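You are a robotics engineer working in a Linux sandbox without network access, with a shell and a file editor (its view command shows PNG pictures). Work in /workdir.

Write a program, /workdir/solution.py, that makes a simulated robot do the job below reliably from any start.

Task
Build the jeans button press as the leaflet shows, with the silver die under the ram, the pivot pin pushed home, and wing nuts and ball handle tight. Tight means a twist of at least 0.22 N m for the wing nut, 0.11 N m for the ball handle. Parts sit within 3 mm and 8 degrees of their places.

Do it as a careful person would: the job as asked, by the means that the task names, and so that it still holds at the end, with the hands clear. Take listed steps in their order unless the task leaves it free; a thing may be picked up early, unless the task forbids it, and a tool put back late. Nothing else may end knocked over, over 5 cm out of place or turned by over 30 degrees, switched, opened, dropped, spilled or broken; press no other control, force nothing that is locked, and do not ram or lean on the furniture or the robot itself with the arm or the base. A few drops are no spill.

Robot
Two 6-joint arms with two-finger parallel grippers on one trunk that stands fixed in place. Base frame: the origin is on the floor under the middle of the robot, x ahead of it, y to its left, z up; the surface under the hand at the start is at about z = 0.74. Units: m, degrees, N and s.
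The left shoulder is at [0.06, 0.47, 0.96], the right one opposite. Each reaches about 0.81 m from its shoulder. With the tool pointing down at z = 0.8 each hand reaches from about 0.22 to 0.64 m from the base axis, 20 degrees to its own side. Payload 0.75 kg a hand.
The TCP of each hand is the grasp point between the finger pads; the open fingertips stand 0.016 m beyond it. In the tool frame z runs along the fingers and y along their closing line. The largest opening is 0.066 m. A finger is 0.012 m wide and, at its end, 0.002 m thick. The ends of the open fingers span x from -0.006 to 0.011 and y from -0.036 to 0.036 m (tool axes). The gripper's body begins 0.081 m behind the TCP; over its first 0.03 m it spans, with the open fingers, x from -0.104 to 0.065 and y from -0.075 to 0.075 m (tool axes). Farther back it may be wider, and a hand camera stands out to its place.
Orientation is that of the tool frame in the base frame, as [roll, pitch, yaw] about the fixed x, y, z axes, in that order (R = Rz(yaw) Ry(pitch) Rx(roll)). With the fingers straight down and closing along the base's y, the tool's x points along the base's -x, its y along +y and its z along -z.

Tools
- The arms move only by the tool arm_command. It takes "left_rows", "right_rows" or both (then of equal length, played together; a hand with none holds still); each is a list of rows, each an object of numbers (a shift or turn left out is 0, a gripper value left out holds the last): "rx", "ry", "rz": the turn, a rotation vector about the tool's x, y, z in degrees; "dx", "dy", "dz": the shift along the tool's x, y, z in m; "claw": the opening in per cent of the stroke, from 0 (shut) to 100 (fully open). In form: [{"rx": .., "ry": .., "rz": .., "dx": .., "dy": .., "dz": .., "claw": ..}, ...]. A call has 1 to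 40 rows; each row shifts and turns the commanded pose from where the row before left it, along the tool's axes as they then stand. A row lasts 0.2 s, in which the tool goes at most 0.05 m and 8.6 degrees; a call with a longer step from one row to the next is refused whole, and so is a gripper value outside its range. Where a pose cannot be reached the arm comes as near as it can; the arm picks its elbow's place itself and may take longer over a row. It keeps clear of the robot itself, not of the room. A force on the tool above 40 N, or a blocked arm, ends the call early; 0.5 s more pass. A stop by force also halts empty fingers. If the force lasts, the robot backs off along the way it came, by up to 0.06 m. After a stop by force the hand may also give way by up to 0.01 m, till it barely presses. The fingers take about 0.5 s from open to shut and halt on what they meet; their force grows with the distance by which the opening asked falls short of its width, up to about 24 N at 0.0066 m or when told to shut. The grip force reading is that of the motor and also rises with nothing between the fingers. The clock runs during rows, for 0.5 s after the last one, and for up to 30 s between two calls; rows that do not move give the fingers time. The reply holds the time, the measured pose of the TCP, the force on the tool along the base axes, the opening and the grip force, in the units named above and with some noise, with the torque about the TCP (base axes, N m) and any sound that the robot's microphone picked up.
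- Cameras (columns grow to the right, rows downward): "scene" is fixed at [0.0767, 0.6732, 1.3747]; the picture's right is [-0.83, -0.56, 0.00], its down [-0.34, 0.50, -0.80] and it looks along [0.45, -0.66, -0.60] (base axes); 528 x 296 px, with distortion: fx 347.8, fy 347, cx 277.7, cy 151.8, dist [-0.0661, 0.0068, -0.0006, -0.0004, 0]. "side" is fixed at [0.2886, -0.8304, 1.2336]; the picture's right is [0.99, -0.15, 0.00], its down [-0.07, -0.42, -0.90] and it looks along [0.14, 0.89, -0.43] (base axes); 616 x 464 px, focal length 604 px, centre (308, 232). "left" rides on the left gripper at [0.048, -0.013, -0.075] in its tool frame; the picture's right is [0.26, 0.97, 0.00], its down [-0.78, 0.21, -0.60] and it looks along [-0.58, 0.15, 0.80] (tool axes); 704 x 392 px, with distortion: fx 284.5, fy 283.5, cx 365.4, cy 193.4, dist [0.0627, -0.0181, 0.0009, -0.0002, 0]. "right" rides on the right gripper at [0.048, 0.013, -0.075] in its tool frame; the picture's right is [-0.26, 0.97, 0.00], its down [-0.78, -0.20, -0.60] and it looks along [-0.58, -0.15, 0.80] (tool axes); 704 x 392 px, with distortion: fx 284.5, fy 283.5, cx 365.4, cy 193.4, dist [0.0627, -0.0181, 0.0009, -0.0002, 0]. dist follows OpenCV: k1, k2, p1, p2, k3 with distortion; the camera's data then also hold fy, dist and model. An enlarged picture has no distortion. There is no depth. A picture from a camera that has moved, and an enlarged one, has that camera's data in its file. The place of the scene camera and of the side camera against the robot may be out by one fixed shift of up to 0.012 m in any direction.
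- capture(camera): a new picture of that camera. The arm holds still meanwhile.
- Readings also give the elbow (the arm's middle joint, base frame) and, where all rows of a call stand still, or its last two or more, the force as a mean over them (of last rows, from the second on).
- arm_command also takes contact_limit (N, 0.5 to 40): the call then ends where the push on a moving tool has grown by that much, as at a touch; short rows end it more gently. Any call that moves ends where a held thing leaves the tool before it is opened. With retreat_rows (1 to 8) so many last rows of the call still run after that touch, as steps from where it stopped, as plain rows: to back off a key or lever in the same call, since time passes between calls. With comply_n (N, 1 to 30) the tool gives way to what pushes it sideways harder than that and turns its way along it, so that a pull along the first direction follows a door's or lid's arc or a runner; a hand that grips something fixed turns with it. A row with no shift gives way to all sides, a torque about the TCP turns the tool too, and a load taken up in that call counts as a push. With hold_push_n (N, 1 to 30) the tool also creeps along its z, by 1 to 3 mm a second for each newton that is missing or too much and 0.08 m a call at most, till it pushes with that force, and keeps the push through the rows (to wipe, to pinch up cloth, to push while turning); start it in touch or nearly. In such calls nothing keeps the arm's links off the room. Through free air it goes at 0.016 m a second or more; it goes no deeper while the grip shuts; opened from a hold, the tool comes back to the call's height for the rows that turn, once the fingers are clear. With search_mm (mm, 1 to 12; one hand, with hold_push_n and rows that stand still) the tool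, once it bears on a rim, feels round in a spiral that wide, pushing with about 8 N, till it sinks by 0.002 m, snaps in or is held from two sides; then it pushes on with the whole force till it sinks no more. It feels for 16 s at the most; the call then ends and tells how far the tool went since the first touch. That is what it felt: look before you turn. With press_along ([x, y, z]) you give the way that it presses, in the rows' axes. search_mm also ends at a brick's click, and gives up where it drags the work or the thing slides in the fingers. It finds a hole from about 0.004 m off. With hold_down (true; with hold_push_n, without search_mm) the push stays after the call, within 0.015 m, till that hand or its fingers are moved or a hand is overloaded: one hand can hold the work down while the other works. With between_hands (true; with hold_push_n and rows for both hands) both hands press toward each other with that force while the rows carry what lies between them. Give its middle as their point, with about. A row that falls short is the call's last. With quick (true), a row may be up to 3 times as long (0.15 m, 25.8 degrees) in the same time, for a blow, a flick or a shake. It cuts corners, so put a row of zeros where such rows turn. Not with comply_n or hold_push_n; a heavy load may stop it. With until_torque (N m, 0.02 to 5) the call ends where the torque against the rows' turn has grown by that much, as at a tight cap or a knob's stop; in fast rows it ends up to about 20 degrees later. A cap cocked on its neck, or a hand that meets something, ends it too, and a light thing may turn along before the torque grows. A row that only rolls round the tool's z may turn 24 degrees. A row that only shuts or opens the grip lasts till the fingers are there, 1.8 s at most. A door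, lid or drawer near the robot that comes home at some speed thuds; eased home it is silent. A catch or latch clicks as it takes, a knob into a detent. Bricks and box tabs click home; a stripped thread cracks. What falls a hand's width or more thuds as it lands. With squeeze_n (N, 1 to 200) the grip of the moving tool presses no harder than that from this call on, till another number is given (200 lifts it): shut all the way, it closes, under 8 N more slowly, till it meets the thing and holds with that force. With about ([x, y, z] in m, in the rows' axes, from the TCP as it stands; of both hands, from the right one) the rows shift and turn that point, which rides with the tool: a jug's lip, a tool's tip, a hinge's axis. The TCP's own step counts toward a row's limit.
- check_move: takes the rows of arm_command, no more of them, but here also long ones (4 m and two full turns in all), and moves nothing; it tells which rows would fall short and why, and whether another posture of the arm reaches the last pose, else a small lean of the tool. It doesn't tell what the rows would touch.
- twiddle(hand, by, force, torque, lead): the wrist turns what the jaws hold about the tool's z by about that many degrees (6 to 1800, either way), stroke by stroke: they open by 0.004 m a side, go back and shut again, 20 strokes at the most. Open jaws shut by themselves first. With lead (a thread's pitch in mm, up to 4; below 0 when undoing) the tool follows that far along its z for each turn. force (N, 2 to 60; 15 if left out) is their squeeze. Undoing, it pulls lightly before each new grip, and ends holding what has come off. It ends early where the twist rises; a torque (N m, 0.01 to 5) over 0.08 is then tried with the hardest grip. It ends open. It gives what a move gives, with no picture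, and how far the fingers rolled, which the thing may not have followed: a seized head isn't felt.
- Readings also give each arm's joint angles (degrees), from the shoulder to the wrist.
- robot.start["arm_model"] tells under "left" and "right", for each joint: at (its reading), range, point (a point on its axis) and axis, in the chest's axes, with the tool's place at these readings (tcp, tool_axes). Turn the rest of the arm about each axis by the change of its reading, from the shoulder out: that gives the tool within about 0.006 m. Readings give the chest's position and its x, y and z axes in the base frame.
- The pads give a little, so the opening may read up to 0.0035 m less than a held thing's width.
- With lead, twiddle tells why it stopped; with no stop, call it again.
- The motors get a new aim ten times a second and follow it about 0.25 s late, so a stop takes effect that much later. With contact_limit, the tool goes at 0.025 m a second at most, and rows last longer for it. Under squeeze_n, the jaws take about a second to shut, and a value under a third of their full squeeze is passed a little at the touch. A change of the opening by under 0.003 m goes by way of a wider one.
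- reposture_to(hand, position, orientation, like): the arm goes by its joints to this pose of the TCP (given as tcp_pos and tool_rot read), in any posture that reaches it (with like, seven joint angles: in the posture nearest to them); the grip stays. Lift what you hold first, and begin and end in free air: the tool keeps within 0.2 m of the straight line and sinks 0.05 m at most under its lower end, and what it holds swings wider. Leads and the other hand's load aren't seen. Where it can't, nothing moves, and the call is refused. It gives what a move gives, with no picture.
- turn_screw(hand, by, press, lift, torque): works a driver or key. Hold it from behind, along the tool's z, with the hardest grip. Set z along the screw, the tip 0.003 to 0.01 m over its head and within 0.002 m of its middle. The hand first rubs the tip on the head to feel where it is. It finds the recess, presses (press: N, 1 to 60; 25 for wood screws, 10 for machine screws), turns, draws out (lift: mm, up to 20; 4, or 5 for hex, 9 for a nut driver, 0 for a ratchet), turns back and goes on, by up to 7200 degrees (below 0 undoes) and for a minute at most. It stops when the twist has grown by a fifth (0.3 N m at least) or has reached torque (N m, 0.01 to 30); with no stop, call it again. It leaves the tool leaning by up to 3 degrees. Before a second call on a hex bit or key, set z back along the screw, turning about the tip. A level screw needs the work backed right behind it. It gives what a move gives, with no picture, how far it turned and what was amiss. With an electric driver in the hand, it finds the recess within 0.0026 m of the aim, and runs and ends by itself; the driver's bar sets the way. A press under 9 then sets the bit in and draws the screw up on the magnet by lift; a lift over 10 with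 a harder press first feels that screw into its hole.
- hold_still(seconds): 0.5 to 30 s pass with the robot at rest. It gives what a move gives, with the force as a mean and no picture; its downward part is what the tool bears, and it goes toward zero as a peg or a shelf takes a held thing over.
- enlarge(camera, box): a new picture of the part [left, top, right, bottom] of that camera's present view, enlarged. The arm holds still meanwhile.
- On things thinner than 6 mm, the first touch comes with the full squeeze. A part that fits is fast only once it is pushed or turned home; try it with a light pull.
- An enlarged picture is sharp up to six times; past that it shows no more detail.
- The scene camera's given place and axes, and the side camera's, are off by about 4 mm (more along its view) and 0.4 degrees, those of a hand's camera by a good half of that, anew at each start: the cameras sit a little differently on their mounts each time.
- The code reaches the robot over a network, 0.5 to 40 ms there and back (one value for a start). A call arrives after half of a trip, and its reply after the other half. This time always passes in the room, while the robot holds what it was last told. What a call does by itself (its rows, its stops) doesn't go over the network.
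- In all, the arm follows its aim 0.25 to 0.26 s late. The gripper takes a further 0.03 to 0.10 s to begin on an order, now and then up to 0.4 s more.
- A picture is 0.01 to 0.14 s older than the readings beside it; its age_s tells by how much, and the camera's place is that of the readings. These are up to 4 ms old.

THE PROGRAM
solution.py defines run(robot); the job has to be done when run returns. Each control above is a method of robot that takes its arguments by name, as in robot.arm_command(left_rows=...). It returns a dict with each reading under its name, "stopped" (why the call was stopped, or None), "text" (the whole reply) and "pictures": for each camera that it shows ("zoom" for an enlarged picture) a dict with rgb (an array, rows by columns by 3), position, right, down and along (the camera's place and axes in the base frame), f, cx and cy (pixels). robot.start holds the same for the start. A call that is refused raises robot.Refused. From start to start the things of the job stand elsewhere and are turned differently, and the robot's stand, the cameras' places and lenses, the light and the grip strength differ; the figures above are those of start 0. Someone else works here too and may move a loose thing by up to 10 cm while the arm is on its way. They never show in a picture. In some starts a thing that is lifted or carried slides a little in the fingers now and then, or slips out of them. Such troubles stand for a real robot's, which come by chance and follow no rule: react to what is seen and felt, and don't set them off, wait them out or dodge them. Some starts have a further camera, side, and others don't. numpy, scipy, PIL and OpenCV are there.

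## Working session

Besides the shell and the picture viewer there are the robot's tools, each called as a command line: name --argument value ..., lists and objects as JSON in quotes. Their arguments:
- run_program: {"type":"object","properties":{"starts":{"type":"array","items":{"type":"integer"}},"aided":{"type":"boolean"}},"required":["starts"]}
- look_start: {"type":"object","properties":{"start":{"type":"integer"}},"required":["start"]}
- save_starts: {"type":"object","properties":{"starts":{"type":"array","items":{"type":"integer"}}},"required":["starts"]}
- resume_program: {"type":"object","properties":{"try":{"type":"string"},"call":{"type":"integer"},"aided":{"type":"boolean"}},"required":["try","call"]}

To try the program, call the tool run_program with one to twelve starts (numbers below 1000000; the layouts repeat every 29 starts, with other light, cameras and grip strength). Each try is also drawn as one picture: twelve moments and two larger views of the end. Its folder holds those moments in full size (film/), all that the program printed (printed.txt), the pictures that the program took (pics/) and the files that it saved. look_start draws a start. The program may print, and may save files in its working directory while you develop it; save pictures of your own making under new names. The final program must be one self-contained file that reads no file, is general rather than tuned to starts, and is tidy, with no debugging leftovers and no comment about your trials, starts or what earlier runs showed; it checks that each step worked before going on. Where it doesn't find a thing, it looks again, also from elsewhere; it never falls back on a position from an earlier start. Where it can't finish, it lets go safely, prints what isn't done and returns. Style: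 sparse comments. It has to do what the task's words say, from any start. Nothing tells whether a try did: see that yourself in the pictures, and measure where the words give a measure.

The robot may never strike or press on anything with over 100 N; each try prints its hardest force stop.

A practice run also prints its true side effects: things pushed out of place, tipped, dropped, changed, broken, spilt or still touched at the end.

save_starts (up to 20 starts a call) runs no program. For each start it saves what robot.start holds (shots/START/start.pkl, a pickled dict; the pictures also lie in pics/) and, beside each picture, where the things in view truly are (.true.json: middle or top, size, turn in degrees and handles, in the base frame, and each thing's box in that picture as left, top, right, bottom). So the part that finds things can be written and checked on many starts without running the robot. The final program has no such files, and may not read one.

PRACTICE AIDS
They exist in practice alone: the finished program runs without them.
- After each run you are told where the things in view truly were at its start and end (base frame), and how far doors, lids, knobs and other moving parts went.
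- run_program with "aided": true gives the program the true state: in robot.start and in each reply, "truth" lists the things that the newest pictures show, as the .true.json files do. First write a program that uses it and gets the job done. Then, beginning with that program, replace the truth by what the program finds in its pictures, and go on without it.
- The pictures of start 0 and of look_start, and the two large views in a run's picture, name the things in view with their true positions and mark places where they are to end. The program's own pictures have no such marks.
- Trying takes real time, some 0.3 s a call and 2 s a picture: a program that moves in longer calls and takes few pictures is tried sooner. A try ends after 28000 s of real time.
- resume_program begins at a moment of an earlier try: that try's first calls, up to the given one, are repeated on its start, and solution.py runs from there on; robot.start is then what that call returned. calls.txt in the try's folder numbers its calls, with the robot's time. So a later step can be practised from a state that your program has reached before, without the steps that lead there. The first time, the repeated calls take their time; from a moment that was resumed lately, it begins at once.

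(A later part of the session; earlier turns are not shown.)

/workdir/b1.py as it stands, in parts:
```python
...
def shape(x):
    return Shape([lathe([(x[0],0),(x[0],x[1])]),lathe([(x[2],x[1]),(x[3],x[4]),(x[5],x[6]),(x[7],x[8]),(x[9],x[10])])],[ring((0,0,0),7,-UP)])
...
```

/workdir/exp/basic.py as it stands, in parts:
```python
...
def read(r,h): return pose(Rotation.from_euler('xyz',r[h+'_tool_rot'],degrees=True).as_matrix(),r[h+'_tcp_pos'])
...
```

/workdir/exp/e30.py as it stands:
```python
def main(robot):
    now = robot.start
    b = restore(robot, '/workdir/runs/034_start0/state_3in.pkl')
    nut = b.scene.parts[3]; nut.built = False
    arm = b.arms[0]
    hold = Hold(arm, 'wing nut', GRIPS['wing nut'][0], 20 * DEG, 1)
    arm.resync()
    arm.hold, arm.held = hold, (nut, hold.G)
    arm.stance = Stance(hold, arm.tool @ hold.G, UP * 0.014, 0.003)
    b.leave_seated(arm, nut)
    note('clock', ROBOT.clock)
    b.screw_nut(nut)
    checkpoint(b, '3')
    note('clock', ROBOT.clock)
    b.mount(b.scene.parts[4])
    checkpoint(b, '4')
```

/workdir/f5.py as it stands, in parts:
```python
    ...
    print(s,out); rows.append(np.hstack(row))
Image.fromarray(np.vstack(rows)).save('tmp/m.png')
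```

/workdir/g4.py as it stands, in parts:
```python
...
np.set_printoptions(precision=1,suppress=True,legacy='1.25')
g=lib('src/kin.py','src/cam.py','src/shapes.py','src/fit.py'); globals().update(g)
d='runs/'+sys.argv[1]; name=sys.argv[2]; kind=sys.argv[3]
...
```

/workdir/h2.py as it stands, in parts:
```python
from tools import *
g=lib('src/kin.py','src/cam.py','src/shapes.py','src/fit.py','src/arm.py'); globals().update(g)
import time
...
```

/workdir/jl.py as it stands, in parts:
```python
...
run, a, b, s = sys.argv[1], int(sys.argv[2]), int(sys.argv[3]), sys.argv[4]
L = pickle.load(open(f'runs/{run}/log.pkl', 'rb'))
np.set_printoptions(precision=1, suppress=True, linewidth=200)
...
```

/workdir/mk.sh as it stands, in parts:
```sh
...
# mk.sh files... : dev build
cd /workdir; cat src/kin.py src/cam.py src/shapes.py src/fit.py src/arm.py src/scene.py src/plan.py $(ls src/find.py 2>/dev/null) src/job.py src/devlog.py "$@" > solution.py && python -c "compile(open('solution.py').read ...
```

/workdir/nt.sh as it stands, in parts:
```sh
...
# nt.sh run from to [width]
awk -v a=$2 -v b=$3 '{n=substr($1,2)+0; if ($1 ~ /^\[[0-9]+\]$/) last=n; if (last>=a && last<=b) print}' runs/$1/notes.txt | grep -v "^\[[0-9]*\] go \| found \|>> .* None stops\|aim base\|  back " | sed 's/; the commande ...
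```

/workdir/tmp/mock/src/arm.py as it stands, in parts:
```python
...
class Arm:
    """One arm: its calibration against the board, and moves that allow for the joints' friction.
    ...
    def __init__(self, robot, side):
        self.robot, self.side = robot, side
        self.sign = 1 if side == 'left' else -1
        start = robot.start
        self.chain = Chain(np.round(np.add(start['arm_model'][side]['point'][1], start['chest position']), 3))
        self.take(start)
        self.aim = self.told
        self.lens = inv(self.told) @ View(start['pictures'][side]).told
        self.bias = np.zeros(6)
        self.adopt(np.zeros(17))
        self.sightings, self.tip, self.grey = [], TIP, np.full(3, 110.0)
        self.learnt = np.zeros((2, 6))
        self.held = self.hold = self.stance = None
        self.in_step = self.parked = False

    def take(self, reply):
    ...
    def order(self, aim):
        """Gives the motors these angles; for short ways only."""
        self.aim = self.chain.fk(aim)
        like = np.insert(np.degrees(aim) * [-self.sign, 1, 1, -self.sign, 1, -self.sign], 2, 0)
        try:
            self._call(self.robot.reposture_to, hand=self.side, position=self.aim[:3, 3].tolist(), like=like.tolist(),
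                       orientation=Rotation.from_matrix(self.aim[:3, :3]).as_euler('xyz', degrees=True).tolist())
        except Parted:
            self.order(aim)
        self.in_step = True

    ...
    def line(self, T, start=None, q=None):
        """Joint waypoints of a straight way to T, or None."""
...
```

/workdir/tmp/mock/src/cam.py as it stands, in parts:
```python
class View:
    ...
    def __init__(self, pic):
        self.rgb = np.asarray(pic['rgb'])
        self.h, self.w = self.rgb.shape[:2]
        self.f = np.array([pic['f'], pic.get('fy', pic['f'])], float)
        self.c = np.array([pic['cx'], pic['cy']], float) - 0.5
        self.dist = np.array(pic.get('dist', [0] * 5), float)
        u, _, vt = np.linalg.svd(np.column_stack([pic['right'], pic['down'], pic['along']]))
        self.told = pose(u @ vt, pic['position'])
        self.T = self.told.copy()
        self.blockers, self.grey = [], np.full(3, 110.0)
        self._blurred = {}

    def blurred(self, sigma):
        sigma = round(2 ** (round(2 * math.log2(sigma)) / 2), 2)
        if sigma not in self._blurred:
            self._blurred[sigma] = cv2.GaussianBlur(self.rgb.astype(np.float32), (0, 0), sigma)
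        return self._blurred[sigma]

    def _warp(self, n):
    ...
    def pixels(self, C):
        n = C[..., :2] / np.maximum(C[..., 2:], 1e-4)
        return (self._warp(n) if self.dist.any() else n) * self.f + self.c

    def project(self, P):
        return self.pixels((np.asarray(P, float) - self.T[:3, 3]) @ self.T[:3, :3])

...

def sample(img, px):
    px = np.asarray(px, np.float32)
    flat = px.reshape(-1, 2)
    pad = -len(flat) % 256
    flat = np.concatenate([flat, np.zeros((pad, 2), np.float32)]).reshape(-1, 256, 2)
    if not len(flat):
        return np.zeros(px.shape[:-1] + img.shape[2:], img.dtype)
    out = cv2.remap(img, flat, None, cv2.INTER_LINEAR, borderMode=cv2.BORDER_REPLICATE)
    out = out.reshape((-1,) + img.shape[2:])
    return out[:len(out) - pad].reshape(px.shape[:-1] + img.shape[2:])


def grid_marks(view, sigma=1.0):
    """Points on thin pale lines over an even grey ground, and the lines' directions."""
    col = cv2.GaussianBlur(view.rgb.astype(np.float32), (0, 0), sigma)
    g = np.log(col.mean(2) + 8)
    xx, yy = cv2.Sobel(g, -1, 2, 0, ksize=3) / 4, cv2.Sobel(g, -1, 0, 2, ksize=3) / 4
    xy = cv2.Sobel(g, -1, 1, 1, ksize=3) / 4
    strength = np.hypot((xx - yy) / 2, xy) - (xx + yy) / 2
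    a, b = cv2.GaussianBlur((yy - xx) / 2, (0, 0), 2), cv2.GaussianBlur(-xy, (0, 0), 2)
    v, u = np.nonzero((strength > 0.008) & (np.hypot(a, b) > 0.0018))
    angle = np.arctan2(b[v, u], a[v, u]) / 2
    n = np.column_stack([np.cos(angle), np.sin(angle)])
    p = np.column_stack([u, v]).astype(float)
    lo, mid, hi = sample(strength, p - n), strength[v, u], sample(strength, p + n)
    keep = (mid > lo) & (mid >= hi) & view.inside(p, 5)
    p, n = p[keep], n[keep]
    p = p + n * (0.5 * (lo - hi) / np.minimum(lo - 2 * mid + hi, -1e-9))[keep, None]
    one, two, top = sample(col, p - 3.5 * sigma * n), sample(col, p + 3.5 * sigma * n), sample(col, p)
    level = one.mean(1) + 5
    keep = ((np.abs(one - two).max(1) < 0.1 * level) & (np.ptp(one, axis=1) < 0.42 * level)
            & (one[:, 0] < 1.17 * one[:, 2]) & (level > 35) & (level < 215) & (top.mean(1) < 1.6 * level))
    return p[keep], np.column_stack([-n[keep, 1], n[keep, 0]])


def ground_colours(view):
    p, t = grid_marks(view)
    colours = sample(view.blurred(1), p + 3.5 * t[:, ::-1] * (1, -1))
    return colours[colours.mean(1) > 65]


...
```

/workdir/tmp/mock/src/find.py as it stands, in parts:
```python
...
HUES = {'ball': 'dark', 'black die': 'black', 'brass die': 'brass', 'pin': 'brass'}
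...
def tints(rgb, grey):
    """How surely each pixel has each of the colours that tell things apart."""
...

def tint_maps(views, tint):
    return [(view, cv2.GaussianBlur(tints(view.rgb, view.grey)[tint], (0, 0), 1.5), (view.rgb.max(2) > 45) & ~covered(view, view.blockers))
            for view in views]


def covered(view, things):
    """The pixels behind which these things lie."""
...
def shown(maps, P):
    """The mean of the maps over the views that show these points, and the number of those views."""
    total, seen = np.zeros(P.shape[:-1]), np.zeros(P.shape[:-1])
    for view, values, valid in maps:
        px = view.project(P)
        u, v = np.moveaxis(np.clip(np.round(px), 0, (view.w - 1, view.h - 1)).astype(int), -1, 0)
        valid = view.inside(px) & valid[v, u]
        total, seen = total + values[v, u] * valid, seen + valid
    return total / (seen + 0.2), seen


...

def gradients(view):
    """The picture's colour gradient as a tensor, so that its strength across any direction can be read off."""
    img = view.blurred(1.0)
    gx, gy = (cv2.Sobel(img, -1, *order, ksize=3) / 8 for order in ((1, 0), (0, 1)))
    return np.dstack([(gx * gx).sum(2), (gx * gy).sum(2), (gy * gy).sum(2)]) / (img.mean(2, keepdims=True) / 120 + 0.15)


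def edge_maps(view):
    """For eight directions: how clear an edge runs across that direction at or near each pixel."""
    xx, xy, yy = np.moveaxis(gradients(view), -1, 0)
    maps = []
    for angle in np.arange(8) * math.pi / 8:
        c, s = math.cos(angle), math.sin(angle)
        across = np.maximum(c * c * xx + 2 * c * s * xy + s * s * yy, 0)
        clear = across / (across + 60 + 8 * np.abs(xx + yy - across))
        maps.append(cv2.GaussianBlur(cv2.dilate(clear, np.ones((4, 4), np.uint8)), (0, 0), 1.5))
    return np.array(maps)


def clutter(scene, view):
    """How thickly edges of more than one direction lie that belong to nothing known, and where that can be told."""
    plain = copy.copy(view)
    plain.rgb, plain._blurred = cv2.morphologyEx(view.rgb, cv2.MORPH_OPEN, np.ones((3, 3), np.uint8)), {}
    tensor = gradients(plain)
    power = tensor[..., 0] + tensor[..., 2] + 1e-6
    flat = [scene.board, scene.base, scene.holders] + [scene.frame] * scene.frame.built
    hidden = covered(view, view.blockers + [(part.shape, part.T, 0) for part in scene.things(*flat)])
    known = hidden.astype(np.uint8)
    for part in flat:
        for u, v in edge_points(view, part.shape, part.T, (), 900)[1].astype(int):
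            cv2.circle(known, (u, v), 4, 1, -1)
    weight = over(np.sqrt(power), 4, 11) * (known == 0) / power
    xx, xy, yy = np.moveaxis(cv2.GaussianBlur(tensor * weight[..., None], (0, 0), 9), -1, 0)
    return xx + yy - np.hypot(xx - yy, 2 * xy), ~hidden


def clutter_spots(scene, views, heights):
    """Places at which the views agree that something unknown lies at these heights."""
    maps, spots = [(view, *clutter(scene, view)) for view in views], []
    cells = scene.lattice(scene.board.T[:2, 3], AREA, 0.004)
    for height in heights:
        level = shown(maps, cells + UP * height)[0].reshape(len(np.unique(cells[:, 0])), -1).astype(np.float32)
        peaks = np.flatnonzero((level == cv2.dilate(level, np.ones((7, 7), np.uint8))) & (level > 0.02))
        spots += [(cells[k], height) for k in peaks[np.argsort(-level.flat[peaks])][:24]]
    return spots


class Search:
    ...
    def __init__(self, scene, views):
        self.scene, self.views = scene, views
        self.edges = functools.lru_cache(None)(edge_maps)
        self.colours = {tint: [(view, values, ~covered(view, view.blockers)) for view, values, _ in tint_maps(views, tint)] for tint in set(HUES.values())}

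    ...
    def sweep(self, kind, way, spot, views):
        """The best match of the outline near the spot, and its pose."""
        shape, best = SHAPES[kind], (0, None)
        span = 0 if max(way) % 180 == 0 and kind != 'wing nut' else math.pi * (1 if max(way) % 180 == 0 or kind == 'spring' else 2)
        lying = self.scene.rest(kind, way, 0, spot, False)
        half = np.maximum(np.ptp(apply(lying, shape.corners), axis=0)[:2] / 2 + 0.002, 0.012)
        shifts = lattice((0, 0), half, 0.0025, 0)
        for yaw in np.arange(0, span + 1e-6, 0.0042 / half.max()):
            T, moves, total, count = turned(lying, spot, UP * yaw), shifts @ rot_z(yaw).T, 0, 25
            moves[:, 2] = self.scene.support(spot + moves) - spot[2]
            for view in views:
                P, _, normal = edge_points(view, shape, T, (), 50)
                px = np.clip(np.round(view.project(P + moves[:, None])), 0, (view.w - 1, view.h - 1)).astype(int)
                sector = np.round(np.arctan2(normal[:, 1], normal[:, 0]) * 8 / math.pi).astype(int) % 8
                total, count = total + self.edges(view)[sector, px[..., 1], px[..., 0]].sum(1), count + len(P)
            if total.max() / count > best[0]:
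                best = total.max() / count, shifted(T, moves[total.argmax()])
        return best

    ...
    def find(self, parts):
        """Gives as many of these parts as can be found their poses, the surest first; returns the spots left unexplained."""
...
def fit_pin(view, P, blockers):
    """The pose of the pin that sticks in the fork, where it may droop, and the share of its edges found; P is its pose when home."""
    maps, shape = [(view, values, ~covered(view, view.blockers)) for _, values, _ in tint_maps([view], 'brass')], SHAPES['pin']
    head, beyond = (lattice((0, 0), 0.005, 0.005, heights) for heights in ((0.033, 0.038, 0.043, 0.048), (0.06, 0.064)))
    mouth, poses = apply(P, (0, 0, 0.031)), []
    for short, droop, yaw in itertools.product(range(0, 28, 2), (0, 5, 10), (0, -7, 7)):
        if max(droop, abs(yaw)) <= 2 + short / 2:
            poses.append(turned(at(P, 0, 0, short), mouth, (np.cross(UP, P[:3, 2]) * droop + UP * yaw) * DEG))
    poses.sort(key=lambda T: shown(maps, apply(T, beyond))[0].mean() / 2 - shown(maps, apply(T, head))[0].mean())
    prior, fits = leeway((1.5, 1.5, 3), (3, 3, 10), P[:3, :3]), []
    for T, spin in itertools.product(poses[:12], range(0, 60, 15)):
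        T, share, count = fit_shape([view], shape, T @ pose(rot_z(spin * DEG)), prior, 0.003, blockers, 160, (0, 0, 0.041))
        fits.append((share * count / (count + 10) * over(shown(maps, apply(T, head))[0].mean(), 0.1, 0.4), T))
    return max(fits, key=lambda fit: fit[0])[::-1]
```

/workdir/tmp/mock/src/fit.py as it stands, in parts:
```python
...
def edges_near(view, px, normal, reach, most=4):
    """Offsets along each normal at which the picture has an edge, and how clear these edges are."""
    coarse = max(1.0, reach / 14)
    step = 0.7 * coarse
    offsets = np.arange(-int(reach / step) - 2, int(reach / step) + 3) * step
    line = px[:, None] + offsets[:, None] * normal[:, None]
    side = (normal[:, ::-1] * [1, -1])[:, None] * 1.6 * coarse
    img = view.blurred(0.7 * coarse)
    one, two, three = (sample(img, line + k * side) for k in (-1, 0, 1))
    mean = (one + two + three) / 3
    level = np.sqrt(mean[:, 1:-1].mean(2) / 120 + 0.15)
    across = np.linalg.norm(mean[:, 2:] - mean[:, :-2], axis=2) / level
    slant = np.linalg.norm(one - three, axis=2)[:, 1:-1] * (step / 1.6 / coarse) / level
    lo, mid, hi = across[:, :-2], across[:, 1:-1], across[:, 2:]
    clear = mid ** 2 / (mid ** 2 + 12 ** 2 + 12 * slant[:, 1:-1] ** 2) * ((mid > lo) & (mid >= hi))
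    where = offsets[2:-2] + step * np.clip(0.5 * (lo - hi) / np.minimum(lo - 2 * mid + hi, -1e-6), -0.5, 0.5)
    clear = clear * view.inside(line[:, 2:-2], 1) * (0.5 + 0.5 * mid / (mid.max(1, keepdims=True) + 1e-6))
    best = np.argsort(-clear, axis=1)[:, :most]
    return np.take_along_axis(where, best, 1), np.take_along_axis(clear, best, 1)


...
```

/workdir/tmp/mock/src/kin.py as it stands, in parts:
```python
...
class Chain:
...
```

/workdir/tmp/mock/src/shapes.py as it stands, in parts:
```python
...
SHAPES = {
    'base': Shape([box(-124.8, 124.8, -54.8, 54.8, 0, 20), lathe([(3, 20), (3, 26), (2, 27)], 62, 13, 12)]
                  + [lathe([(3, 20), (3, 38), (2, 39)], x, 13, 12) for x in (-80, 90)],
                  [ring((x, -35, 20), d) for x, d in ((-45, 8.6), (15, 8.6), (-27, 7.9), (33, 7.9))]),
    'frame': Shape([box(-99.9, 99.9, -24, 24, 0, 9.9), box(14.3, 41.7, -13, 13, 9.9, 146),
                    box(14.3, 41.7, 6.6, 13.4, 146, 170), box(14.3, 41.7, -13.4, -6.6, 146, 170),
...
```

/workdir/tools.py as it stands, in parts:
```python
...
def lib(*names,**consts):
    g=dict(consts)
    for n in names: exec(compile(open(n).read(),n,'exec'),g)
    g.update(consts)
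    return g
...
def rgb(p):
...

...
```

```bash
cd /workdir; for r in 038_start6 038_start1 038_start10 038_start15; do echo == $r; grep -A40 '===== frame' runs/$r/notes.txt | grep -E 'plan|probe|press|SETBACK|TRUE|=====|gauge' | head -14 | awk '{ if (length($0)>200) print substr($0,1,60) " ... " substr($0,length($0)-130); else print }'; done
```

```text
== 038_start6
[89] ===== frame clock 162
[89] plan frame right ((28, 0, 134), (1, 0, 0)) -40 1 6.97 False
[100]   gauge frame [-0.5  0.3  1.2] [-0.1  0.7 -0.6] 0.625 3
[102]   gauge frame [ 0.  0. -0.] [ 0.1 -0.1  0.1] 0.685 3
[109]   press 0.2/32.0 0.2/26.5 0.7/21.2 0.3/16.1 0.2/10.4 0.3/3.7 0.5/1.9 0.9/-0.6 turn [ 0.8 -0.5  0.6]
[113] SETBACK the frame has not stayed as it was put down 
[123] plan frame right ((28, 0, 134), (1, 0, 0)) 50 1 2.72 True
[135]   gauge frame [0.8 0.1 0.5] [-0.1  0.5  0. ] 0.653 3
[138]   gauge frame [-0.2  0.1  0.4] [ 0.   0.2 -0.1] 0.692 3
[177]   probe 3.1/19.7T 0.9/19.0T 0.5/13.4 0.5/13.0 0.3/12.6 ... 3.4/0.1W 1.1/1.3W 0.9/1.4W 2.4/1.3W 0.5/2.4T 3.8/2.4T 0.9/3.2T 1.2/3.1W 1.3/2.2W 3.5/2.0 met [ 1.9  2.6 -0. ] turn [ 0.9 -0.1 -0.3]
[179]   gauge frame [-0.1 -0.   0.1] [ 0.3 -0.   0.2] 0.669 3
[219]   probe 3.7/19.1T 2.1/23.1 2.6/24.2 2.6/23.7T 0.7/21.9 ... 6.7 1.6/5.4 1.9/3.8 2.8/2.1 3.0/1.9 1.9/2.2 2.1/2.1W 2.3/2.5W 2.7/2.7W 0.6/0.4W 1.3/-3.0 met [ 0.4  2.4 -0. ] turn [ 2.7 -1.2  0.3]
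[239]   press 3.1/16.0 2.7/15.5 0.9/15.8 0.5/15.2 1.7/15.1 2 ... 8 3.5/13.8 3.4/13.8 3.4/12.3 3.3/12.5 3.4/12.8 4.7/13.0 4.4/12.9 4.7/13.0 6.4/13.2 6.7/13.2 6.5/13.3 7.4/13.9 turn [ 0.3 -0.6  3.2]
[239] SETBACK the frame is stuck 
== 038_start1
[86] ===== frame clock 147
[86] plan frame right ((28, 0, 134), (1, 0, 0)) 30 1 1.27 True
[96]   gauge frame [-3.3 -0.1  1.1] [ 1.7  0.2 -0.1] 0.369 111
[98]   gauge frame [ 5.8 -0.   0.4] [0.2 8.5 0.8] 0.511 111
[160]   probe 19.2/17.8T 2.3/23.4T 1.5/23.0T 2.0/23.3 2.0/22 ... .9/4.4 8.0/4.3 8.1/4.1 8.4/3.8 8.6/3.8 8.7/3.8 9.0/3.8 9.0/3.5 9.1/3.5 10.0/3.6 10.7/3.6 met [11.  -2.4  0. ] turn [ 1.1 -0.8  0.5]
[162]   gauge frame [-4.   0.3  0.6] [-1.4 -1.1 -1.7] 0.552 111
[224]   probe 6.6/20.0T 2.6/21.5T 2.3/21.7T 2.2/21.7T 1.8/21 ... 3.2/14.7 12.8/14.6 12.8/14.6 13.3/14.5 13.8/14.3 13.0/14.1 13.0/14.1 13.0/13.9 13.3/13.7 met [15.7  1.4  0. ] turn [ 2.2 -0.4  1.3]
[225]   gauge frame [-0.2  0.2 -3.9] [  1.1 -17.4  -0.2] 0.584 111
[241] SETBACK stopped (right hand): the arm was blocked; the commanded pose is now the measured one 
[244] SETBACK stopped in row 4 (right hand): the arm was blocked; the commanded pose is now the measured one 
[247] SETBACK stopped in row 5 (right hand): the arm was blocked; the commanded pose is now the measured one 
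[250] SETBACK stopped in row 5 (right hand): the arm was blocked; the commanded pose is now the measured one 
[253] SETBACK stopped in row 6 (right hand): the arm was blocked; the commanded pose is now the measured one 
== 038_start10
[76] ===== frame clock 127
[76] plan frame right ((22, 0, 134), (0, 1, 0)) -60 -1 13.5 False
[89]   gauge frame [0.6 0.2 0.2] [0.8 0.8 0.2] 0.692 3
[91]   gauge frame [ 0.1 -0.  -0. ] [ 0.1  0.2 -0. ] 0.632 3
[99]   press 2.1/39.0 1.6/31.5 1.4/27.4 1.3/23.4 1.0/19.9 1.0/13.1 0.7/6.3 0.9/5.7 0.7/-0.5 turn [-2.  -0.6 -1.1]
[103] SETBACK the frame has not stayed as it was put down 
[112] plan frame right ((28, 0, 134), (1, 0, 0)) -40 -1 5.75 False
[125]   gauge frame [0.3 0.3 0.2] [-0.3  0.  -0.2] 0.69 3
[128]   gauge frame [-0.   0.   0.1] [-0.1  0.1  0.1] 0.703 3
[138]   press 2.4/40.9 0.9/35.5 0.4/31.4 0.7/25.5 0.4/20.8 0.4/17.6 0.5/12.7 1.5/5.4 0.8/2.1 0.9/0.2 1.2/-1.7 turn [-0.9  0.2 -1.9]
[142] SETBACK the frame has not stayed as it was put down 
[152] plan frame right ((28, 0, 134), (1, 0, 0)) 50 1 1.84 True
[165]   gauge frame [ 0.2  0.  -0.2] [-0.1 -0.6 -0.2] 0.667 3
[168]   gauge frame [-0.2  0.1  0.1] [-0.1  0.1 -0. ] 0.701 3
== 038_start15
[77] ===== frame clock 133
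[77] plan frame right ((28, 0, 134), (1, 0, 0)) -40 -1 8.37 False
[89]   gauge frame [ 0.5  0.2 -0.1] [ 0.1 -0.2 -0.2] 0.671 3
[94]   gauge frame [-0.1  0.1  0.1] [ 0.  0. -0.] 0.687 3
[103]   press 5.2/36.3 3.0/32.3 1.2/27.2 1.6/23.6 1.2/19.6 1.0/14.9 0.7/10.3 1.2/4.0 1.0/1.2 0.8/-0.6 turn [-0.   1.   3.3]
[107] SETBACK the frame has not stayed as it was put down 
[119] plan frame right ((22, 0, 134), (0, 1, 0)) 70 -1 4.91 True
[132]   gauge frame [ 0.2 -0.1 -0.7] [ 0.9 -0.4  0.2] 0.766 3
[136]   gauge frame [-0.2 -0.1  0.2] [-0.2 -0.4  0.1] 0.751 3
[185]   probe 2.3/22.2T 2.0/19.9 0.8/19.8T 0.9/20.1T 1.9/18. ... .2/8.1 1.5/6.6 1.3/6.3 1.8/4.4 1.6/4.2 1.5/4.1 1.4/4.0 1.3/3.9 1.0/3.5 0.9/-0.9 0.5/-3.1 met [-0.8 -0.6  0. ] turn [ 1.7 -2.2 -0. ]
[191]   press 0.4/15.9 0.5/10.7 0.7/4.3 0.8/1.9 1.7/1.4 2.0/1.3 1.7/1.3 turn [-0.3 -0.5 -1.6]
[195]    TRUE frame [-1.  0. 85.] yaw 1 tilt 0 | base [479. 130. 765.] -90
[195] ===== washer clock 380
[195] plan washer left ((0, 0, 1), (0, 1, 0)) 0 1 0.989 True
```

```bash
cd /workdir; export OMP_NUM_THREADS=1; cat > creep.py <<'E'
from tools import *
g = lib('src/kin.py', 'src/cam.py', 'src/shapes.py', 'src/fit.py', 'src/arm.py'); globals().update(g)
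segs = [('038_start6', 141, 163), ('038_start6', 182, 213), ('038_start15', 135, 178), ('038_start7', 93, 122), ('034_start3', 113, 150), ('034_start0', 90, 119)]
img = np.full((6*170, 6*250, 3), 255, np.uint8)
for i, (run, a, b) in enumerate(segs):
    L = pickle.load(open(f'runs/{run}/log.pkl', 'rb'))
    arm = Arm.__new__(Arm); arm.side, arm.sign = 'right', -1
    st = L[0][3]; arm.chain = Chain(np.round(np.add(st['arm_model']['right']['point'][1], st['chest position']), 3))
    Q, A, t = [], [], []
    for n, name, kw, r in L[a:b + 1]:
        if name == 'reposture_to':
            arm.take(r); Q.append(np.degrees(arm.q)); A.append(np.delete(kw['like'], 2)); t.append(r['clock'])
    Q, A, t = map(np.array, (Q, A, t))
    for j in range(6):
        dq, da, lead = np.diff(Q[:, j]), np.diff(A[:, j]), A[1:, j] - Q[:-1, j]
        m = np.median(lead); ox, oy = j*250+125, i*170+85
        cv2.line(img,(ox-120,oy),(ox+120,oy),(180,)*3); cv2.rectangle(img,(ox-124,oy-84),(ox+124,oy+84),(0,0,0))
        for k in range(-2,3): cv2.line(img,(ox+50*k,oy-80),(ox+50*k,oy+80),(225,)*3)
        for k in (-1,1): cv2.line(img,(ox-120,oy+50*k),(ox+120,oy+50*k),(225,)*3)
        for x,y,d in zip(lead,dq,da): cv2.circle(img,(int(ox+np.clip(100*(x-m),-120,120)),int(oy-np.clip(100*y,-80,80))),3,(255,0,0) if abs(d)<0.01 else (0,0,255),-1)
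        cv2.putText(img,f'j{j} c{m:.2f} dt{np.median(np.diff(t)):.1f}',(ox-120,oy-68),0,0.45,(0,0,0))
cv2.imwrite('tmp/m.png',img)
E
python creep.py
```

```text
(no output)
```

View /workdir/tmp/m.png

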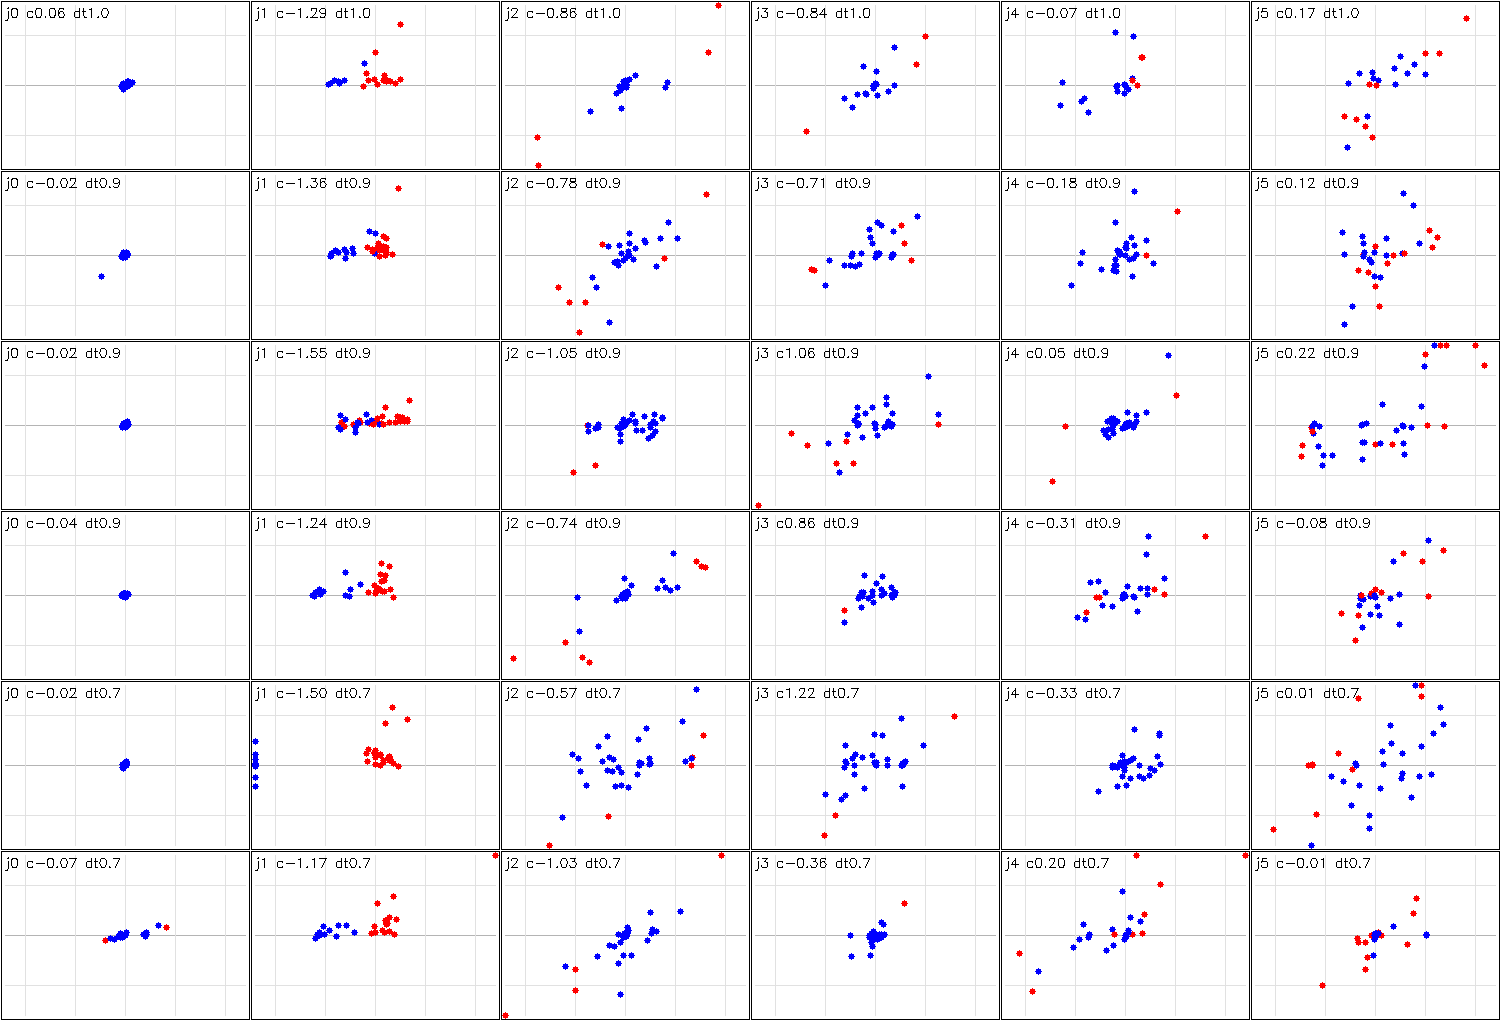

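```bash
cd /workdir; grep -n '===== \(wing\|silver\|ball\|look\)' runs/038_start7/notes.txt | cut -c1-60; awk '/===== wing nut/{c++} c==1' runs/038_start7/notes.txt | grep -v ' go \|aim \|  back \|None stops\|fit wing\|gauge' | sed 's/; the commanded pose.*//; s/  */ /g; s/| base.*//' | cut -c1-150 | head -60
```

```text
96:[224] ===== wing nut clock 388
212:[471] ===== wing nut clock 909
352:[697] ===== silver die clock 1378
487:[1035] ===== ball clock 1878
598:[1251] ===== look over 2403
[224] ===== wing nut clock 388
[224] plan wing nut left ((0, 0, 12.5), (1, 0, 0)) 20 1 0.109 True
[235] width 32.8 of 33.6 off [-0.1 0.6 0.3]
[259] probe 3.1/10.0T 2.0/8.0T 0.3/7.7 0.6/5.9 1.9/3.9T 0.6/2.1T 1.1/2.6T 0.4/2.2 0.5/1.8 0.5/0.4 0.5/-0.0 0.3/-0.9 0.3/-1.0 0.3/-1.0 0.2/-1.0W 0.2/-1
[259] start thread 90
[261] pull 0.895
[266] TRUE wing nut [-84.6 -0.2 27. ] yaw 29 tilt 0 
[266] checkpoint 3in
[266] fork left 18 90 -130 1.28
[271] watch: off [ 0.1 -0.4 5.8]
[280] stroke 0 from 124 by 106 twist 0.01 width 20.8 20.8 miss [-1.3 -2.9 0.7]
[285] watch: off [-0.1 -0.3 6. ]
[285] TRUE wing nut [-84.6 0.8 27. ] yaw -51 tilt 0 
[289] stroke 1 far from 23.9 by 206 twist 0.03 width 20.8 21.3 miss [ 0.6 0.6 -0.2]
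[295] stroke 2 far from 13 by 217 twist 0.06 width 20.8 21.3 miss [ 1. 0.9 -0.5]
[300] stroke 3 far from 13 by 217 twist 0.04 width 20.8 21.3 miss [ 1.3 0.8 -0.4]
[305] stroke 4 far from 13 by 217 twist -0.01 width 20.8 20.8 miss [ 0.3 -0.5 0.1]
[310] watch: off [-0.1 -0.3 4. ]
[310] TRUE wing nut [-84.6 -0.2 25. ] yaw -50 tilt 0 
[313] stroke 5 far from 23 by 207 twist 0.04 width 20.8 21.3 miss [ 1.1 1. -0.4]
[318] stroke 6 far from 13 by 217 twist -0.01 width 20.8 21.1 miss [ 0.4 0.5 -0.5]
[323] stroke 7 far from 13 by 217 twist 0.02 width 20.8 21.3 miss [ 0.8 1.2 -0.1]
[328] stroke 8 far from 13 by 217 twist -0.01 width 21.1 21.3 miss [-0.4 -0.1 -0.6]
[333] watch: off [-0.1 -0.4 1.9]
[333] TRUE wing nut [-85.8 -0.6 23. ] yaw -52 tilt 0 
[336] >> arm_command stopped in row 4 (left hand): the torque grew by the amount asked
[336] stroke 9 from 26.3 by 1.53 twist 0.01 width 20.5 21.1 miss [-3.5 -0.1 -2.4]
[348] twists -0.03 -0.02 0.02 0.00 0.03 0.01 0.02 0.06 0.09 0.04 0.09 0.11 width 21.3 miss [-1.4 -0.3 -1.3]
[354] watch: off [ 0.5 -0.3 1.8]
[354] TRUE wing nut [-85.8 -0.6 23. ] yaw -81 tilt 0 
[357] stroke 10 from 55 by 175 twist 0.03 width 20.5 21.1 miss [ 0.2 0.6 -0.4]
[365] stroke 11 from 13 by 217 twist -0.00 width 20.5 21.1 miss [ 0.4 0.7 -0.9]
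[372] >> arm_command stopped in row 3 (left hand): the held thing left the tool
[374] stroke 12 from 13 by 217 twist 0.01 width 20.8 21.1 miss [-0.5 -0.6 -0.1]
[379] watch: off [-0.1 -0.5 0.5]
[379] TRUE wing nut [-85.8 -0.6 21. ] yaw 135 tilt 0 
[383] >> arm_command stopped in row 23 (left hand): the torque grew by the amount asked
[383] stroke 13 from 17.8 by 86.9 twist -0.03 width 21.3 21.6 miss [-3.8 0.2 -4.2]
[395] >> reposture_to stopped (left hand): the held thing left the tool
[409] twists 0.00 0.11 0.07 0.14 0.21 0.17 0.13 0.23 0.20 0.17 0.11 0.11 0.16 0.09 0.20 0.21 0.20 0.23 0.27 0.27 0.27 0.23 0.11 0.12 0.06 width 19 mis
[415] watch: off [ 0.1 -0.5 0. ]
[415] TRUE wing nut [-84.6 0.8 21. ] yaw 81 tilt 0 
[422] stroke 14 from 73.3 by 157 twist 0.02 width 20.5 20.8 miss [-1.4 1.6 -6.1]
[430] stroke 15 from 13 by 217 twist -0.02 width 21.3 20.8 miss [ 0.2 1.5 -6.9]
[438] stroke 16 from 13 by 217 twist 0.02 width 21.3 20.8 miss [ 0.3 0.6 -5.6]
[443] watch: off [-0.1 -0.4 0.8]
[443] TRUE wing nut [-85.2 0. 21. ] yaw 81 tilt 0 
[446] stroke 17 from 68.7 by 161 twist 0.16 width 20.8 19.8 miss [16.3 13.6 -7.4]
[446] twists width 19.8 miss [15.5 13.3 -7.7]
[452] watch: off [-0.1 -0.5 0.3]
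[452] TRUE wing nut [-85.2 -0.4 21. ] yaw 59 tilt 0 
[457] stroke 18 from 97 by 133 twist -0.01 width 20.8 21.3 miss [-0.4 -2.8 -1.2]
[463] stroke 19 from 13 by 217 twist 0.02 width 21.3 20.5 miss [ 0.2 -1.7 -1. ]
[465] SETBACK the wing nut does not get tight 
[468] fork left 21 120 -100 1.57
[470] OVERTIME
[470] FAILED mount
[471] checkpoint 3
```

```bash
cd /workdir; export OMP_NUM_THREADS=1; for r in 7 15; do awk '/===== wing nut/{c++} /===== silver/{c=9} c==2' runs/038_start$r/notes.txt | grep 'stroke\|twists\|fork' | sed 's/  */ /g; s/width.*miss/miss/' | cut -c1-140 | head -22; done
cat > tw.py <<'E'
from tools import *
import glob
from scipy.spatial.transform import Rotation
for f in sorted(glob.glob('runs/03[48]_*/log.pkl')):
    L=pickle.load(open(f,'rb')); out=[]
    for s,sg in (('left',1),('right',-1)):
        v={1:[],-1:[]}; last=None
        for n,name,kw,r in L[:90]:
            if s+'_tool_rot' not in r or name in('capture','enlarge'): continue
            q5=r[s+'_joint angles'][6]*-sg; z=Rotation.from_euler('xyz',r[s+'_tool_rot'],degrees=True).as_matrix()[:,2]
            if last is not None and abs(q5-last)>5: v[int(np.sign(q5-last))].append(-np.dot(r[s+'_ft_torque'],z))
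            last=q5
        out.append(' '.join('%5.2f±%.2f'%(np.mean(v[k]),np.std(v[k])) if v[k] else '-' for k in (1,-1)))
    print(f[5:17],' | '.join(out))
E
python tw.py
```

```text
[523] fork right 30 270 0 3.2
[537] stroke 0 from 39.6 by 190 twist 0.09 miss [ 3.9 -0.5 -1.3]
[545] stroke 1 far from 18.6 by 211 twist 0.15 miss [ 3.9 0.3 -0.5]
[545] twists miss [ 3.6 0.2 -0.6]
[554] stroke 2 far from 17 by 213 twist 0.03 miss [-5.5 3.1 -6.6]
[560] stroke 3 far from 13 by 217 twist 0.11 miss [ 1.8 0.4 -2. ]
[566] stroke 4 far from 13 by 217 twist 0.14 miss [-4.2 5.8 -4.6]
[574] stroke 5 far from 171 by 59.2 twist 0.13 miss [ 3.3 -0.4 -0.2]
[580] stroke 6 far from 13 by 217 twist 0.17 miss [ 2.9 0.2 -0.8]
[580] twists miss [ 2.6 0.1 -0.8]
[590] stroke 7 far from 19.7 by 201 twist 0.04 miss [ 3.9 -0.4 -0.8]
[593] twists 0.13 0.17 0.11 miss [ 2. -1.2 -0.5]
[602] stroke 8 far from 27.3 by 203 twist 0.16 miss [ 3.3 0.4 -0.6]
[602] twists miss [ 3. 0.3 -0.6]
[612] stroke 9 far from 19.7 by 210 twist 0.18 miss [ 3.9 0.3 -0.7]
[612] twists miss [ 3.6 0.2 -0.7]
[622] stroke 10 from 17.8 by 212 twist 0.13 miss [ 4. 0.1 -0.5]
[630] stroke 11 from 13 by 217 twist 0.07 miss [ 5.4 -0.2 0.7]
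[637] stroke 12 from 13 by 217 twist 0.03 miss [5.3 0.4 0.5]
[646] stroke 13 from 175 by 54.5 twist 0.10 miss [ 5.1 -0.5 -0.4]
[652] stroke 14 from 13 by 200 twist 0.01 miss [5.5 1. 1.6]
[657] twists 0.09 0.12 0.14 0.14 0.09 miss [ 5.2 -0.9 0.4]
034_start0/l  0.00±0.02 -0.01±0.01 |  0.02±0.02  0.01±0.02
034_start1/l  0.01±0.02 -0.00±0.03 |  0.00±0.03  0.02±0.04
034_start10/  0.01±0.02 -0.02±0.01 |  0.00±0.04 -0.03±0.03
034_start12/  0.02±0.02  0.00±0.02 |  0.00±0.02 -0.00±0.02
034_start2/l -0.01±0.01 -0.02±0.02 |  0.01±0.03 -0.02±0.02
034_start3/l  0.01±0.00 -0.01±0.01 |  0.01±0.03  0.00±0.03
034_start4/l  0.01±0.02  0.00±0.01 |  0.02±0.03 -0.00±0.01
034_start6/l  0.01±0.02 -0.00±0.03 |  0.01±0.04  0.04±0.03
038_start1/l -0.00±0.01 -0.02±0.01 |  0.00±0.01 -0.00±0.02
038_start10/  0.01±0.02 -0.01±0.03 |  0.01±0.03 -0.01±0.02
038_start15/  0.00±0.03 -0.00±0.01 |  0.01±0.02 -0.01±0.01
038_start6/l -0.00±0.01 -0.01±0.03 |  0.00±0.01 -0.00±0.02
038_start7/l  0.01±0.02  0.01±0.02 |  0.01±0.01 -0.01±0.03
```

```bash
cd /workdir; cp -r src src_bak_0300; python - <<'E'
import re
def edit(path, pairs):
    s = open(path).read()
    for a, b in pairs:
        assert s.count(a) == 1, (path, s.count(a), a[:70])
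        s = s.replace(a, b)
    open(path, 'w').write(s)

edit('src/cam.py', [
("""        self.blockers, self.grey = [], np.full(3, 110.0)
        self._blurred = {}

    def blurred(self, sigma):
        sigma = round(2 ** (round(2 * math.log2(sigma)) / 2), 2)
        if sigma not in self._blurred:
            self._blurred[sigma] = cv2.GaussianBlur(self.rgb.astype(np.float32), (0, 0), sigma)
        return self._blurred[sigma]
""", """        self.blockers, self.grey = [], np.full(3, 110.0)

    def colours(self, px, sigma):
        \"\"\"The picture's colours at these places, blurred by so many pixels.\"\"\"
        flat = px.reshape(-1, 2)
        low = np.clip(flat.min(0, initial=self.w) - 4 * sigma - 2, 0, (self.w - 2, self.h - 2)).astype(int)
        high = np.maximum(flat.max(0, initial=0) + 4 * sigma + 3, low + 2).astype(int)
        return sample(blur(self.rgb[low[1]:high[1], low[0]:high[0]], sigma), px - low)
"""),
("def sample(img, px):", "def blur(img, sigma):\n    return cv2.GaussianBlur(img.astype(np.float32), (0, 0), sigma)\n\n\ndef sample(img, px):"),
("col = cv2.GaussianBlur(view.rgb.astype(np.float32), (0, 0), sigma)", "col = blur(view.rgb, sigma)"),
("a, b = cv2.GaussianBlur((yy - xx) / 2, (0, 0), 2), cv2.GaussianBlur(-xy, (0, 0), 2)", "a, b = blur((yy - xx) / 2, 2), blur(-xy, 2)"),
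("sample(view.blurred(1), p + 3.5 * t[:, ::-1] * (1, -1))", "view.colours(p + 3.5 * t[:, ::-1] * (1, -1), 1)"),
])
edit('src/fit.py', [
("""    img = view.blurred(0.7 * coarse)
    one, two, three = (sample(img, line + k * side) for k in (-1, 0, 1))
""", """    one, two, three = view.colours(np.array([line - side, line, line + side]), 0.7 * coarse)
""")])
edit('src/find.py', [
("""def tint_maps(views, tint):
    return [(view, cv2.GaussianBlur(tints(view.rgb, view.grey)[tint], (0, 0), 1.5), (view.rgb.max(2) > 45) & ~covered(view, view.blockers))
            for view in views]
""", """def chart(view, values, valid):
    \"\"\"A map of values over a picture, and of where they count, at half its size.\"\"\"
    return view, values[::2, ::2].copy(), valid[::2, ::2].copy()


def tint_maps(views, tint, darkest=45):
    return [chart(view, blur(tints(view.rgb, view.grey)[tint], 1.5), (view.rgb.max(2) >= darkest) & ~covered(view, view.blockers)) for view in views]


def cells_of(px, values):
    return np.moveaxis(np.clip(np.round(px[..., ::-1] / 2), 0, np.subtract(values.shape[-2:], 1)).astype(int), -1, 0)
"""),
("u, v = np.moveaxis(np.clip(np.round(px), 0, (view.w - 1, view.h - 1)).astype(int), -1, 0)", "v, u = cells_of(px, values)"),
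("""def gradients(view):""", """def gradients(rgb):"""),
("    img = view.blurred(1.0)\n", "    img = blur(rgb, 1.0)\n"),
("xx, xy, yy = np.moveaxis(gradients(view), -1, 0)", "xx, xy, yy = np.moveaxis(gradients(view.rgb), -1, 0)"),
("maps.append(cv2.GaussianBlur(cv2.dilate(clear, np.ones((4, 4), np.uint8)), (0, 0), 1.5))\n    return np.array(maps)",
 "maps.append(blur(cv2.dilate(clear, np.ones((4, 4), np.uint8)), 1.5)[::2, ::2])\n    return (np.array(maps) * 255).astype(np.uint8)"),
("""    plain = copy.copy(view)
    plain.rgb, plain._blurred = cv2.morphologyEx(view.rgb, cv2.MORPH_OPEN, np.ones((3, 3), np.uint8)), {}
    tensor = gradients(plain)
""", """    tensor = gradients(cv2.morphologyEx(view.rgb, cv2.MORPH_OPEN, np.ones((3, 3), np.uint8)))
"""),
("np.moveaxis(cv2.GaussianBlur(tensor * weight[..., None], (0, 0), 9), -1, 0)\n    return xx + yy - np.hypot(xx - yy, 2 * xy), ~hidden",
 "np.moveaxis(blur(tensor * weight[..., None], 9), -1, 0)\n    return chart(view, xx + yy - np.hypot(xx - yy, 2 * xy), ~hidden)"),
("[(view, *clutter(scene, view)) for view in views], []", "[clutter(scene, view) for view in views], []"),
("{tint: [(view, values, ~covered(view, view.blockers)) for view, values, _ in tint_maps(views, tint)] for tint in set(HUES.values())}",
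 "{tint: tint_maps(views, tint, 0) for tint in set(HUES.values())}"),
("                px = np.clip(np.round(view.project(P + moves[:, None])), 0, (view.w - 1, view.h - 1)).astype(int)\n",
 "                v, u = cells_of(view.project(P + moves[:, None]), self.edges(view))\n"),
("self.edges(view)[sector, px[..., 1], px[..., 0]].sum(1), count", "self.edges(view)[sector, v, u].sum(1) / 255, count"),
("maps, shape = [(view, values, ~covered(view, view.blockers)) for _, values, _ in tint_maps([view], 'brass')], SHAPES['pin']",
 "maps, shape = tint_maps([view], 'brass', 0), SHAPES['pin']"),
])
E
cat mkstates.py; grep -n "blurred" src/*.py *.py | head
```

```text
# survey states for the 035 starts
from tools import *
np.set_printoptions(precision=1,suppress=True,legacy='1.25')
NOTES=[]
def note(*a): NOTES.append(a)
def stash(**k): pass
g=lib(*[f'src/{n}.py' for n in 'kin cam shapes fit arm scene plan find'.split()],note=note,stash=stash); globals().update(g)
NAMES = {'press frame': 'frame', 'button die': 'silver die', 'rivet die': 'brass die', 'eyelet die': 'black die', 'return spring': 'spring', 'press ram': 'ram', 'press lever': 'lever', 'pivot pin': 'pin', 'ball handle': 'ball', 'washer': 'washer', 'wing nut': 'wing nut'}
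import time
for s in map(int,sys.argv[1:]):
    arms,views,truth,sc=load35(g,s); t=time.time(); NOTES.clear()
    spots=Search(sc,[v for v in views if not v.dist.any()]).find([p for p in sc.parts if p.T is None])
    print('START',s,round(time.time()-t,1),'spots',len(spots),'doubt',[p.kind for p in sc.parts if p.doubtful],'missing',[p.kind for p in sc.parts if p.T is None])
    for t_ in truth:
        k=NAMES.get(t_['name'])
        if not k: continue
        ps=[p for p in sc.parts if p.kind==k and p.T is not None]
        p=min(ps,key=lambda p:np.linalg.norm(p.centre-t_['centre']),default=None)
        d=p and (p.centre-t_['centre'])*1e3; tilt=p and np.degrees(np.arccos(np.clip(p.T[2,2],-1,1)))
        if p is None or np.linalg.norm(d)>2.5 or (k!='pin' and abs(tilt-t_['tilt'])>4): print('  BAD',k,d,p and round(tilt),t_['tilt'],p and p.doubtful)
    for one, other in (sc.parts[1:3], sc.parts[3:5]):
        if one.T is None or other.T is not None and (one.centre - other.centre) @ sc.base.T[:3, 0] > 0: one.T, other.T = other.T, one.T
    S=dict(n=0,arms=[{k:v for k,v in a.__dict__.items() if k not in ('robot','chain','held','hold','stance')} for a in arms.values()],held=[None,None],
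           parts=[dict(T=p.T) for p in [sc.board,sc.holders,sc.base]+sc.parts],start=arms['left'].robot.start,known={})
    pickle.dump(S,open(f'tmp/survey_{s}.pkl','wb'))
src/cam.py:18:        """The picture's colours at these places, blurred by so many pixels."""
f2.py:9:            p,t=grid_marks(v); c=np.median(sample(v.blurred(1),p+3.5*t[:,::-1]*(1,-1)),0); out.append(c)
f5.py:17:        col=np.vstack([sample(v.blurred(1),v.project(c+lattice((0,0),.003,.003,(-.003,.003))))/v.grey for v in vs[:3]])
solution.py:147:        self._blurred = {}
solution.py:149:    def blurred(self, sigma):
solution.py:151:        if sigma not in self._blurred:
solution.py:152:            self._blurred[sigma] = cv2.GaussianBlur(self.rgb.astype(np.float32), (0, 0), sigma)
solution.py:153:        return self._blurred[sigma]
solution.py:223:    colours = sample(view.blurred(1), p + 3.5 * t[:, ::-1] * (1, -1))
solution.py:474:    img = view.blurred(0.7 * coarse)
```

```bash
cd /workdir; export OMP_NUM_THREADS=1; ls -d runs/035_* | sed 's/.*start//' | tr '\n' ' '; ls tmp/survey_* | tr '\n' ' '; cat >> mkstates.py <<'E'
import resource; print('peak MB', resource.getrusage(resource.RUSAGE_SELF).ru_maxrss // 1024)
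E
S=$(ls -d runs/035_* | sed 's/.*start//' | sort -n | tr '\n' ' '); set -- $S; (timeout 500 python mkstates.py $1 $2 $3 $4 $5 $6 > tmp/mk1.txt 2>&1 &) ; shift 6; timeout 500 python mkstates.py $@ > tmp/mk2.txt 2>&1; sleep 15; cat tmp/mk1.txt tmp/mk2.txt | cut -c1-200
```

```text
10 11 13 14 15 17 18 5 6 7 8 9 tmp/survey_10.pkl tmp/survey_11.pkl tmp/survey_13.pkl tmp/survey_14.pkl tmp/survey_15.pkl tmp/survey_17.pkl tmp/survey_18.pkl tmp/survey_5.pkl tmp/survey_6.pkl tmp/survey_7.pkl tmp/survey_8.pkl tmp/survey_9.pkl START 5 38.5 spots 0 doubt [] missing []
START 6 43.8 spots 4 doubt ['ball'] missing ['silver die']
  BAD silver die None None 90 None
START 7 32.6 spots 0 doubt ['spring', 'ball'] missing []
  BAD spring [ 2.2  2.4 -0.8] 0 0 True
  BAD ball [ 1.5 -2.9 -2.3] 69 180 True
START 8 30.9 spots 0 doubt ['ball'] missing []
START 9 34.4 spots 0 doubt ['silver die'] missing []
START 10 28.9 spots 4 doubt ['spring'] missing ['wing nut']
  BAD spring [  45.6 -496.9   -3.7] 90 0 True
  BAD wing nut [-174.2  369.4    0.2] 0 0 False
peak MB 225
START 11 41.5 spots 0 doubt [] missing []
START 13 39.6 spots 0 doubt [] missing []
START 14 37.2 spots 0 doubt ['spring', 'ram'] missing []
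START 15 40.7 spots 0 doubt ['wing nut', 'ram'] missing []
START 17 31.2 spots 0 doubt ['brass die'] missing []
  BAD frame [-0.5  3.6 -0.1] 3 5 False
START 18 30.4 spots 0 doubt ['brass die'] missing []
  BAD brass die [ 9.1  0.6 -0.4] 180 0 True
peak MB 220
```

```bash
cd /workdir; export OMP_NUM_THREADS=1; sed 's#src/{n}#src_bak_0300/{n}#' mkstates.py > mkstates_old.py; (timeout 500 python mkstates_old.py 6 7 > tmp/mk1.txt 2>&1 &) ; timeout 500 python mkstates_old.py 10 14 15 > tmp/mk2.txt 2>&1; cat tmp/mk1.txt tmp/mk2.txt | cut -c1-200
```

```text
START 6 40.3 spots 4 doubt ['ball'] missing ['silver die']
  BAD silver die None None 90 None
START 7 31.4 spots 0 doubt ['spring', 'ball'] missing []
  BAD spring [ 2.2  2.4 -0.8] 0 0 True
  BAD ball [ 1.5 -2.9 -2.3] 69 180 True
peak MB 681
START 10 36.9 spots 4 doubt ['spring'] missing ['wing nut']
  BAD spring [  45.6 -496.9   -3.7] 90 0 True
  BAD wing nut [-174.2  369.4    0.2] 0 0 False
START 14 32.3 spots 0 doubt ['spring', 'ram'] missing []
START 15 26.3 spots 0 doubt ['wing nut', 'ram'] missing []
peak MB 683
```

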